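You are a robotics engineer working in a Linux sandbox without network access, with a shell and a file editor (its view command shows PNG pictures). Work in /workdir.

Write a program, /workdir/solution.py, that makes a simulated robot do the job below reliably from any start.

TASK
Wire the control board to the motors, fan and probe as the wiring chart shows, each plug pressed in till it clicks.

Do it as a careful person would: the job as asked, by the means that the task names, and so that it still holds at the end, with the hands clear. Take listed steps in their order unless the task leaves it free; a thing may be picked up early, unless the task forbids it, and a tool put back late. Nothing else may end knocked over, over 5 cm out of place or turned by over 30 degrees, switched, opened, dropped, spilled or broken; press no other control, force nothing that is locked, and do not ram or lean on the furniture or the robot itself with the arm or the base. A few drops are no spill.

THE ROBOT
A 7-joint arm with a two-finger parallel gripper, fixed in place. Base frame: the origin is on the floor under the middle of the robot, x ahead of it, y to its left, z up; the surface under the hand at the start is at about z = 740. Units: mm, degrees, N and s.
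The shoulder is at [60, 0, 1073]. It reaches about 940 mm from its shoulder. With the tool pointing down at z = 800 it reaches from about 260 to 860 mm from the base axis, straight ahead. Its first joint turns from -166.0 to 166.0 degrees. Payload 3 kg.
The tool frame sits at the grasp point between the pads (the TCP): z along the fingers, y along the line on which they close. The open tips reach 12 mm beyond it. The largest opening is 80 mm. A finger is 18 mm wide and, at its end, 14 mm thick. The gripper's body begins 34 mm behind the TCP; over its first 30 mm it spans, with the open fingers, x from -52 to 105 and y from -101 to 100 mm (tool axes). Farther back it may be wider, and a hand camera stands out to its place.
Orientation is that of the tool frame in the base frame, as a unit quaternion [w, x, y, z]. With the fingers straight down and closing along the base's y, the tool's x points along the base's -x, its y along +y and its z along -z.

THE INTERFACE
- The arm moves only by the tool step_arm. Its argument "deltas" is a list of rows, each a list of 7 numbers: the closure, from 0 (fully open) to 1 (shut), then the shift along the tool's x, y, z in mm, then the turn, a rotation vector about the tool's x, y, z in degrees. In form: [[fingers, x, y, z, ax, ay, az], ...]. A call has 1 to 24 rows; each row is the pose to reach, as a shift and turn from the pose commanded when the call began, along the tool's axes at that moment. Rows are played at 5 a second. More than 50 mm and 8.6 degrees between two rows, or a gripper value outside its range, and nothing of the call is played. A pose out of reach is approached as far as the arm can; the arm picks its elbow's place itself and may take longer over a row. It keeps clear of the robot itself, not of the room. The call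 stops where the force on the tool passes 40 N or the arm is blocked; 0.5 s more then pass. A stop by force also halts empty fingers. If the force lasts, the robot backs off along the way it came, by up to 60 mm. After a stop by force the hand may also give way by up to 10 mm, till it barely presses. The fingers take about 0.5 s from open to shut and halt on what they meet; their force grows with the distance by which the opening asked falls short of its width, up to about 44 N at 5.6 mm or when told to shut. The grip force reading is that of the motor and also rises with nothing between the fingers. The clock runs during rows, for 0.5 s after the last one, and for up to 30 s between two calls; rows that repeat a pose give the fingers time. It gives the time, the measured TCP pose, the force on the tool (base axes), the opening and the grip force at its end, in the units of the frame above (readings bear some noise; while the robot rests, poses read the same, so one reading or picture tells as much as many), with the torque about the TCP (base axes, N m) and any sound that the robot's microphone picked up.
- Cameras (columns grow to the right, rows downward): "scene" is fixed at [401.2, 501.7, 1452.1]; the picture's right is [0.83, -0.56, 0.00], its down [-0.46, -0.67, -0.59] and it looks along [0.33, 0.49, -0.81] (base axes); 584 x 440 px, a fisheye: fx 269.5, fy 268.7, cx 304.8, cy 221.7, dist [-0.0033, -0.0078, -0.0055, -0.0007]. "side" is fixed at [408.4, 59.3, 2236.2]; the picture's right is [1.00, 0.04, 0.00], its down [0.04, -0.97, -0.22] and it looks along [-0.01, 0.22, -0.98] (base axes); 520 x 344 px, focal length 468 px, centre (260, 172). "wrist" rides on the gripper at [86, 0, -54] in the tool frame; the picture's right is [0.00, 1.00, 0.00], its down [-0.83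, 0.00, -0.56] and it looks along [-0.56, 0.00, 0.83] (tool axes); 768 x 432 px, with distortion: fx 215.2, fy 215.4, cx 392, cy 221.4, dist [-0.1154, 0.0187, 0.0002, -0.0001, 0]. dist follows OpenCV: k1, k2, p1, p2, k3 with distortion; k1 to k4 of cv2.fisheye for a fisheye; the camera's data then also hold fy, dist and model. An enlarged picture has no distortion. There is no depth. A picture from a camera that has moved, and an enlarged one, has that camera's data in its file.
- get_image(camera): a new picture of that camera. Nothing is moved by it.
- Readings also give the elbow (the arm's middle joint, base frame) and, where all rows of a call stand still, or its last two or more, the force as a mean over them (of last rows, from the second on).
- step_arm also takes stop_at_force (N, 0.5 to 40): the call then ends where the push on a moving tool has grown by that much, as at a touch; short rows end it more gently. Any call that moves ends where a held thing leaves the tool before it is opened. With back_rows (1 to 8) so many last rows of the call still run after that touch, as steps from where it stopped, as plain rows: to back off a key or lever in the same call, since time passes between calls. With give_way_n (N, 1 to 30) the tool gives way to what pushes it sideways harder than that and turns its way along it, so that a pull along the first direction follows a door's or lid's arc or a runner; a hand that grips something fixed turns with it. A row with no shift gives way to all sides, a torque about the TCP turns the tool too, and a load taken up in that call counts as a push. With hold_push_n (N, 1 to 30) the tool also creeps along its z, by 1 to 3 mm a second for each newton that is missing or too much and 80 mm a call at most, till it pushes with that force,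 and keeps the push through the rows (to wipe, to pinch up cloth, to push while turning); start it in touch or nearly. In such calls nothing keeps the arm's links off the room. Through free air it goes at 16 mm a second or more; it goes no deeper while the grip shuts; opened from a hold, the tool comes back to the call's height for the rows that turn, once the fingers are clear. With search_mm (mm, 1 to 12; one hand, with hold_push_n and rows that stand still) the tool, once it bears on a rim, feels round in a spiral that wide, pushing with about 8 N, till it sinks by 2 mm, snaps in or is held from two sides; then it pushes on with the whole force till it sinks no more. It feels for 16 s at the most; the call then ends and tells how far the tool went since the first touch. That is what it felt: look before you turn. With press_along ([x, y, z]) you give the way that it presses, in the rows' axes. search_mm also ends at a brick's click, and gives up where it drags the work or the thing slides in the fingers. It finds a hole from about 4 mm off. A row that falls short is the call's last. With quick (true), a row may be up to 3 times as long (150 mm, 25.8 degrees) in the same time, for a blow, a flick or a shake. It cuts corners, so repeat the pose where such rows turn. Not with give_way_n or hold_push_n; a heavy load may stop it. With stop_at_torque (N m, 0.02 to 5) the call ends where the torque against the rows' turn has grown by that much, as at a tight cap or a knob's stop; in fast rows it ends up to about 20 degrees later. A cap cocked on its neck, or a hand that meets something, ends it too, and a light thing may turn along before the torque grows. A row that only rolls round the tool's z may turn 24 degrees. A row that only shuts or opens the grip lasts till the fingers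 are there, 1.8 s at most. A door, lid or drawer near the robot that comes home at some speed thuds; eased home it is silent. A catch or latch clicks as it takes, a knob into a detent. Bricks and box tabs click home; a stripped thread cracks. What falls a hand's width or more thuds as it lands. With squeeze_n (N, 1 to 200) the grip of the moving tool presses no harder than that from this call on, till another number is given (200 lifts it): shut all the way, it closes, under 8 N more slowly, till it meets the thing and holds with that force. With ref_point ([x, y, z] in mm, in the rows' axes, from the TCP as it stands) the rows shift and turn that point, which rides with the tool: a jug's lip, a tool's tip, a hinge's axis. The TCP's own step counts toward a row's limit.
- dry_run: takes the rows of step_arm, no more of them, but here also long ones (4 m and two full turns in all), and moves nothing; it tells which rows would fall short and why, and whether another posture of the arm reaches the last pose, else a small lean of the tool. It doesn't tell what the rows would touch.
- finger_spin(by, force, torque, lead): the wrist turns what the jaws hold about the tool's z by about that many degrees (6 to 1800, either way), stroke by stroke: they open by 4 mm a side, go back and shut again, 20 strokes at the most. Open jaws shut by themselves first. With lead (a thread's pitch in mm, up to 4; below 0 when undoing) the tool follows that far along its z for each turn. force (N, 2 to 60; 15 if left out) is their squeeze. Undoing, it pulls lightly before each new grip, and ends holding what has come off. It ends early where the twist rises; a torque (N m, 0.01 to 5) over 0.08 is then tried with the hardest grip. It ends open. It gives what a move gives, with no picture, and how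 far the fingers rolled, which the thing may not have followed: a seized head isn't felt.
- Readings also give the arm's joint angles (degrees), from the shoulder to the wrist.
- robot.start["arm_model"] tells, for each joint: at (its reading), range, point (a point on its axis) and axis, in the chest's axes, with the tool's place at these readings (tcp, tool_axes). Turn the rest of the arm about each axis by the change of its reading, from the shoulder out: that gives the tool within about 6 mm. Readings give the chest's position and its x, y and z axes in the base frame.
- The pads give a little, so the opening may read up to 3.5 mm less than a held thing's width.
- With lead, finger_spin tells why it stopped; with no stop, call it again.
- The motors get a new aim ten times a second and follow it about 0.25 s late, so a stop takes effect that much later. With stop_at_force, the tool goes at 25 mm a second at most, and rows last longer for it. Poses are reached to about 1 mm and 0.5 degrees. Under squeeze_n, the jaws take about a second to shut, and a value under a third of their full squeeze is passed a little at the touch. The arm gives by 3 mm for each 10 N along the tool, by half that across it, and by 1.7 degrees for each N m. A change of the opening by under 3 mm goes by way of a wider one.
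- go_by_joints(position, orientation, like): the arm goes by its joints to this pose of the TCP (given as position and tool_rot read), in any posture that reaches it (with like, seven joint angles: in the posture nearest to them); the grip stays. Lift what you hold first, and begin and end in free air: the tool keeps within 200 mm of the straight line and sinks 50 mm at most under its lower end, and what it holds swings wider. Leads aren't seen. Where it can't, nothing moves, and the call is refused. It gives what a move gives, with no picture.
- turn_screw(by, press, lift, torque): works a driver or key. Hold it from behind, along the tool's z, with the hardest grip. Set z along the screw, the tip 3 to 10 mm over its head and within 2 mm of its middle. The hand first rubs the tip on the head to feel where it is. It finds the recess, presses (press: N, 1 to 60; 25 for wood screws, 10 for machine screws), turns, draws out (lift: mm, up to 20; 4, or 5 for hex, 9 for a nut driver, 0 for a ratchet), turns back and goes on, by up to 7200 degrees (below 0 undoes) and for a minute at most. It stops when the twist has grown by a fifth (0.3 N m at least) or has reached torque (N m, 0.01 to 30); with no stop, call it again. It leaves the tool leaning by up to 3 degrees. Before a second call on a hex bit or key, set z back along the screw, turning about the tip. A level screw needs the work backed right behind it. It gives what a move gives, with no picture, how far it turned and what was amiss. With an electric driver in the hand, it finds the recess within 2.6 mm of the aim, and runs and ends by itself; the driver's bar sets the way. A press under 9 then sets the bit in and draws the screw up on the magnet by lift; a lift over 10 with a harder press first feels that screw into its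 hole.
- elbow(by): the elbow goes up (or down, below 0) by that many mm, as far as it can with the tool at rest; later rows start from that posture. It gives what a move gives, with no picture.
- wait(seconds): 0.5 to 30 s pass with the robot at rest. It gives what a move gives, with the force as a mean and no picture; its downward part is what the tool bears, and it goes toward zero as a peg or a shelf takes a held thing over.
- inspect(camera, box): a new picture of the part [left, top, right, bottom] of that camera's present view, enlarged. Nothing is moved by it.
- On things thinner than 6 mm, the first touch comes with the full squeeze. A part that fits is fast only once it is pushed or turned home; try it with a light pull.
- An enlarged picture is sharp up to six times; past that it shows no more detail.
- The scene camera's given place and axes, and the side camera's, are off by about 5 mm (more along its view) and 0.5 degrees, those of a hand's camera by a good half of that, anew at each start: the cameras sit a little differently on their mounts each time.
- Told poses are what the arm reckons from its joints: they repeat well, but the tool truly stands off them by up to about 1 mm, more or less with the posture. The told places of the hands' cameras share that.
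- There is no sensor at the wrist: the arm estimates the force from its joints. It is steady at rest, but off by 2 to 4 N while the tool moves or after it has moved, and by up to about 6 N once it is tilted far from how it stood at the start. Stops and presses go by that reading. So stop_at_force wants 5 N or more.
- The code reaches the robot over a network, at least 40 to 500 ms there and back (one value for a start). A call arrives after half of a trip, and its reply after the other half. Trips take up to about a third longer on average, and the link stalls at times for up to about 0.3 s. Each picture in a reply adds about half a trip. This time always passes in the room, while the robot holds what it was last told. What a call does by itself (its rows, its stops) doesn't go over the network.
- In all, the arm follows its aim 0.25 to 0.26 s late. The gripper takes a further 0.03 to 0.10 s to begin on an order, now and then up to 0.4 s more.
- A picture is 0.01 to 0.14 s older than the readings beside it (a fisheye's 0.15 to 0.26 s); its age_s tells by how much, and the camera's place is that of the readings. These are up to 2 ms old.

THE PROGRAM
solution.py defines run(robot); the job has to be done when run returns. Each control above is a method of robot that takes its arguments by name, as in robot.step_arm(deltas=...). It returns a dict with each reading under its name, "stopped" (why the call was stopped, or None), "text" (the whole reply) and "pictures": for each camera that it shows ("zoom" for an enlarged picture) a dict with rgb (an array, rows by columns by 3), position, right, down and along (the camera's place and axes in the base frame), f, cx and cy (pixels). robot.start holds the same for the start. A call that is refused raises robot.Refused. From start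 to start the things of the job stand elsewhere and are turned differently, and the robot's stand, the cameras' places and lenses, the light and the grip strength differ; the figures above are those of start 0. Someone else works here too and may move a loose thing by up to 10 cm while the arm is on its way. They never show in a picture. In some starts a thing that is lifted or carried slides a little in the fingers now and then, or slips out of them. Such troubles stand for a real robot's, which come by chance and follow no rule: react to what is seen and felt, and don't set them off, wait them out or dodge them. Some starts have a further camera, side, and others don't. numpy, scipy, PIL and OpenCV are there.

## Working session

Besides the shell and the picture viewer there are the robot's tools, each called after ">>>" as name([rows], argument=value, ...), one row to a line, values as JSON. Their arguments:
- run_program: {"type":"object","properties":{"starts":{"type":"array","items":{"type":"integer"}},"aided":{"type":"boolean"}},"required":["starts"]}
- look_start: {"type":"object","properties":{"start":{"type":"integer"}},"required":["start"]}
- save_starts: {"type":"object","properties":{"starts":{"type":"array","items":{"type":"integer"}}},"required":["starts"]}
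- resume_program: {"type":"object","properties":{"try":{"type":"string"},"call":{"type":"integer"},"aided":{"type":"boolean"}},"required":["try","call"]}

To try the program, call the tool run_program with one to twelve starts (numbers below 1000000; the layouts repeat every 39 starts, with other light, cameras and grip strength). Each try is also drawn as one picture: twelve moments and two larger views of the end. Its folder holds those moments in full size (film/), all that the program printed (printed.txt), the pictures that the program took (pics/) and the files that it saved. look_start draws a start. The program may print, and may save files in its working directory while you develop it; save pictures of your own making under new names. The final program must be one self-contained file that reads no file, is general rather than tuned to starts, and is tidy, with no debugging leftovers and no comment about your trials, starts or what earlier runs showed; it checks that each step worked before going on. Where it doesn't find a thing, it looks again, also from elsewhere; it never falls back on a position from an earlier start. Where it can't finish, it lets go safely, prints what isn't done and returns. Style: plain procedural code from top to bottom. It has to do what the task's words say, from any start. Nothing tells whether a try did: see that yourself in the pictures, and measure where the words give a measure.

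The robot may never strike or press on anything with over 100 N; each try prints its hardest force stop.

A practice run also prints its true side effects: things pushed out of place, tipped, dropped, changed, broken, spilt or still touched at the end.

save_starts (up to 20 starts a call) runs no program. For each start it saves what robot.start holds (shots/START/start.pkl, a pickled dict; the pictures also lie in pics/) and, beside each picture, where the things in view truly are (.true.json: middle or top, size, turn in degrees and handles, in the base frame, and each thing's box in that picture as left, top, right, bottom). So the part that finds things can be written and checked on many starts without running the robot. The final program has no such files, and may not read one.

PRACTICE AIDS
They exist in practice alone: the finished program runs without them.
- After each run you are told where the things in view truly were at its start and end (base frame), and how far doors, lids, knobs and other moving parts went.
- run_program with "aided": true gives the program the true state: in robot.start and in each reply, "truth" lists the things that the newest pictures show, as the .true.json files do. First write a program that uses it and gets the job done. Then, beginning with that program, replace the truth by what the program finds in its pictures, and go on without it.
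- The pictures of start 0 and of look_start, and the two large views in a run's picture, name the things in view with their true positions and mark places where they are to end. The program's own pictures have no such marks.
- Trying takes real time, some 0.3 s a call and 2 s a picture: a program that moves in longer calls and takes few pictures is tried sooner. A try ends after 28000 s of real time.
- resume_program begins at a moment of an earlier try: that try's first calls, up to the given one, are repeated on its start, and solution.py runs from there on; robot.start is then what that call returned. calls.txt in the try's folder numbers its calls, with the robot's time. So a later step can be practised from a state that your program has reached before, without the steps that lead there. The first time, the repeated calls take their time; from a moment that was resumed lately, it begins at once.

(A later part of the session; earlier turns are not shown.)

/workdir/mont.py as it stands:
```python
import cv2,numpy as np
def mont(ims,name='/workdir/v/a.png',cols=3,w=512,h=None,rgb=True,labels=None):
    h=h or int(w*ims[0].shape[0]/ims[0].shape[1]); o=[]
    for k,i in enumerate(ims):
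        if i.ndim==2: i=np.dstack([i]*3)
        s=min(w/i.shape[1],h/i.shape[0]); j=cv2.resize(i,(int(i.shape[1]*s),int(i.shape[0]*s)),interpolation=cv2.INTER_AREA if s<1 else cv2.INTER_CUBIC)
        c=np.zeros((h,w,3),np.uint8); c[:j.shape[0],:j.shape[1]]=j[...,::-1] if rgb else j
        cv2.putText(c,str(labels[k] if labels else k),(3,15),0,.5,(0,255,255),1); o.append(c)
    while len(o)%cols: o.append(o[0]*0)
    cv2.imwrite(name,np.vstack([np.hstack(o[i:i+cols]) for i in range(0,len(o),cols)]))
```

View /workdir/v/a.png

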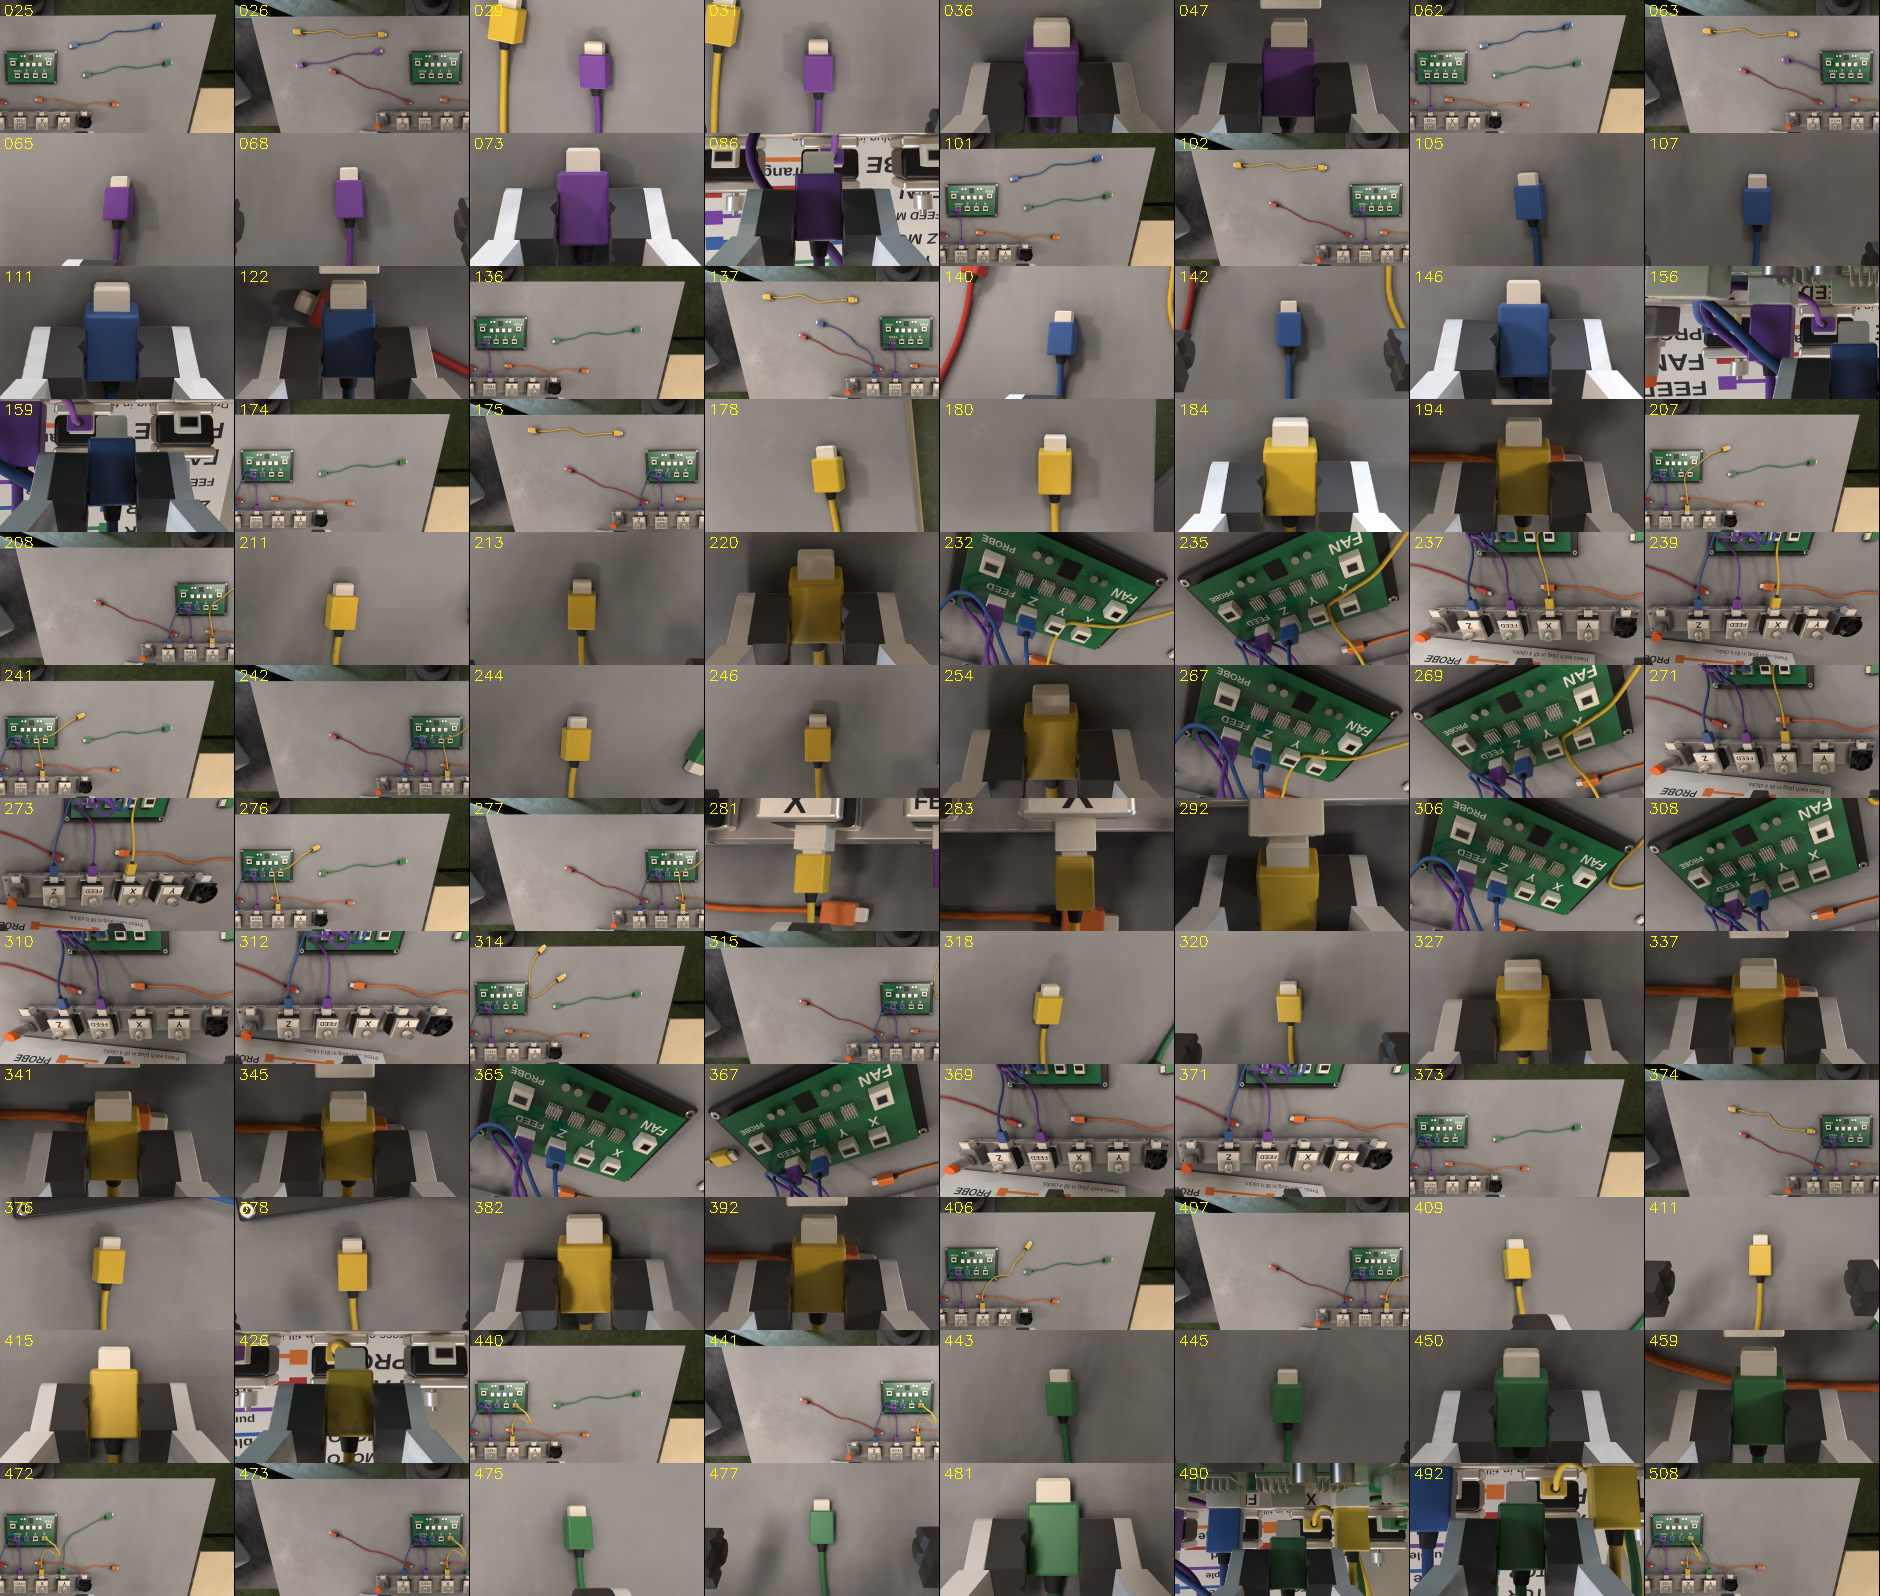

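```bash
cd /workdir && sed -n 288,300p runs/067_start526/calls.txt; md5sum solution.py runs/06[5-8]_*/solution.py | awk '{print $1}' | sort | uniq -c; grep -H Setback runs/06[5-8]_*/printed.txt; grep -l "All twelve" runs/06[5-8]_*/printed.txt | wc -l; grep -nE "open\(|imwrite|pickle|truth|DBG" solution.py; cat > t61.py <<'E'
import glob,cv2
from mont import *
ims=[];lab=[]
for r in sorted(glob.glob('runs/068*')):
    fs=sorted(glob.glob(r+'/pics/*_zoom.png'),key=lambda f:int(f.split('/')[-1].split('_')[0]))
    for f in (fs[8],fs[-4],fs[-1]): ims.append(cv2.imread(f)); lab.append(r[-3:])
mont(ims,cols=3,w=560,rgb=False,labels=lab)
E
python t61.py
```

```text
288 436.1 s inspect
289 437.7 s step_arm
290 439.8 s go_by_joints
291 444.4 s go_by_joints
292 445.3 s go_by_joints
293 446.3 s go_by_joints
294 447.5 s go_by_joints
295 449.0 s go_by_joints
296 450.6 s step_arm
297 450.6 s inspect
298 451.6 s step_arm
299 457.0 s step_arm
300 458.4 s step_arm
     40 8224e7b8f9f18cbeb70b30895cefd94e
runs/065_start504/printed.txt:Setback: the plug lies on its side
runs/065_start504/printed.txt:Setback: the plug lies on its side
runs/066_start516/printed.txt:Setback: the plug lies on its side
runs/066_start516/printed.txt:Setback: the plug lies on its side
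runs/066_start518/printed.txt:Setback: the plug did not click
runs/066_start520/printed.txt:Setback: the lead slipped from the fingers
runs/067_start526/printed.txt:Setback: the hand was stopped on its way
runs/067_start526/printed.txt:Setback: the plug did not click
39
```

View /workdir/v/a.png

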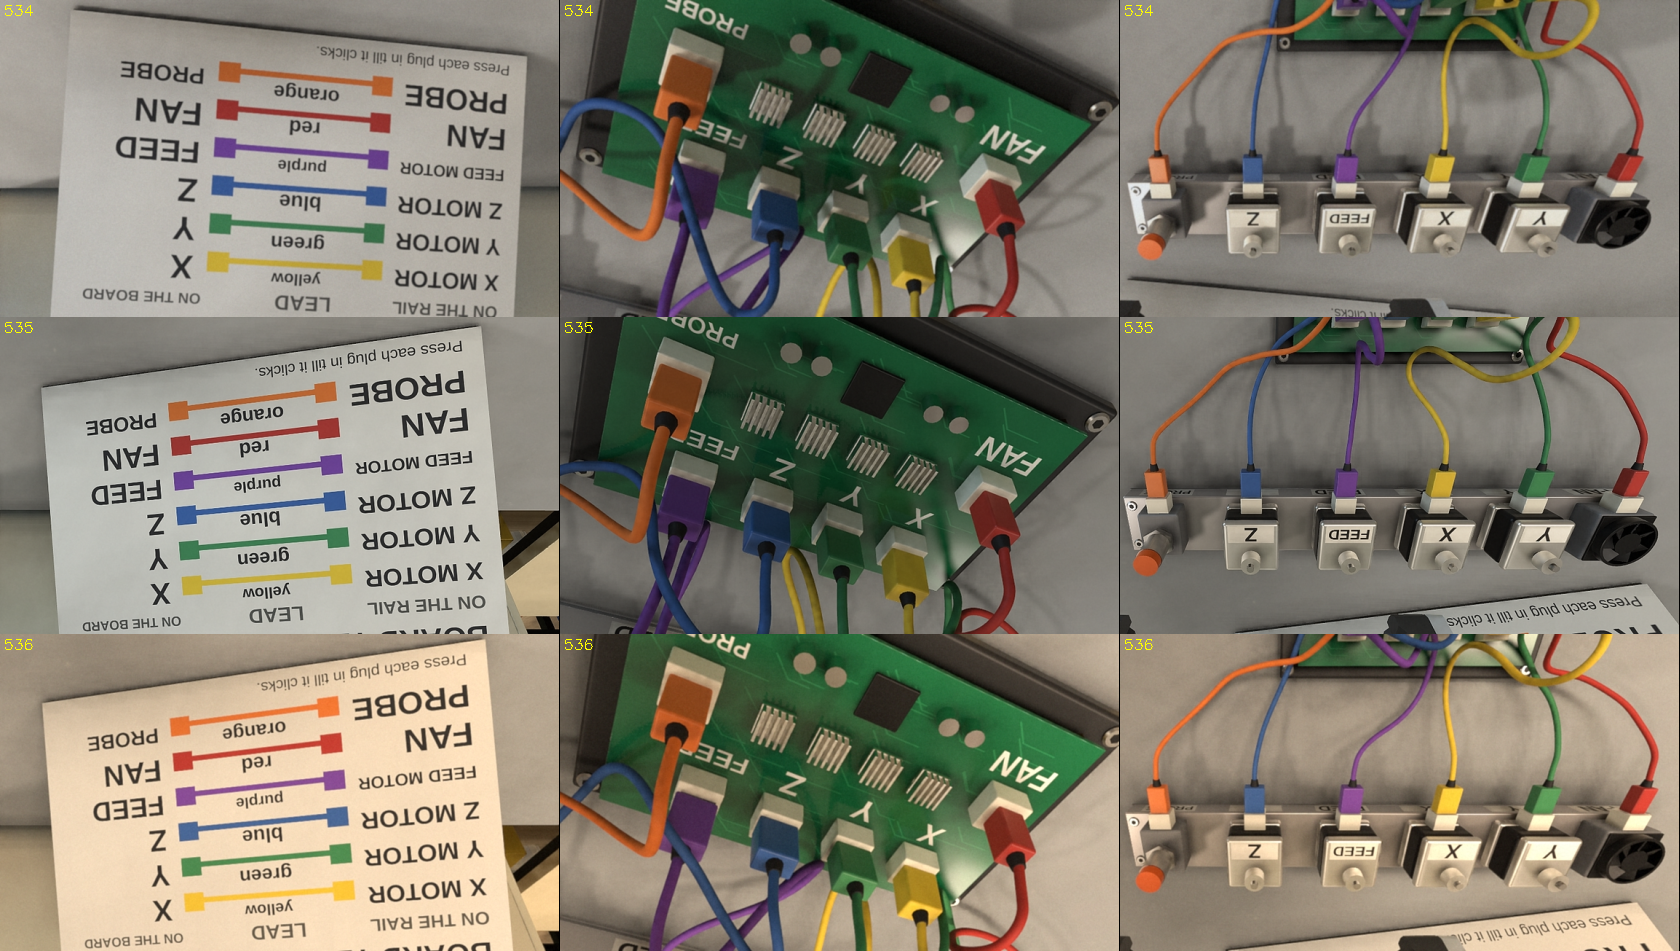

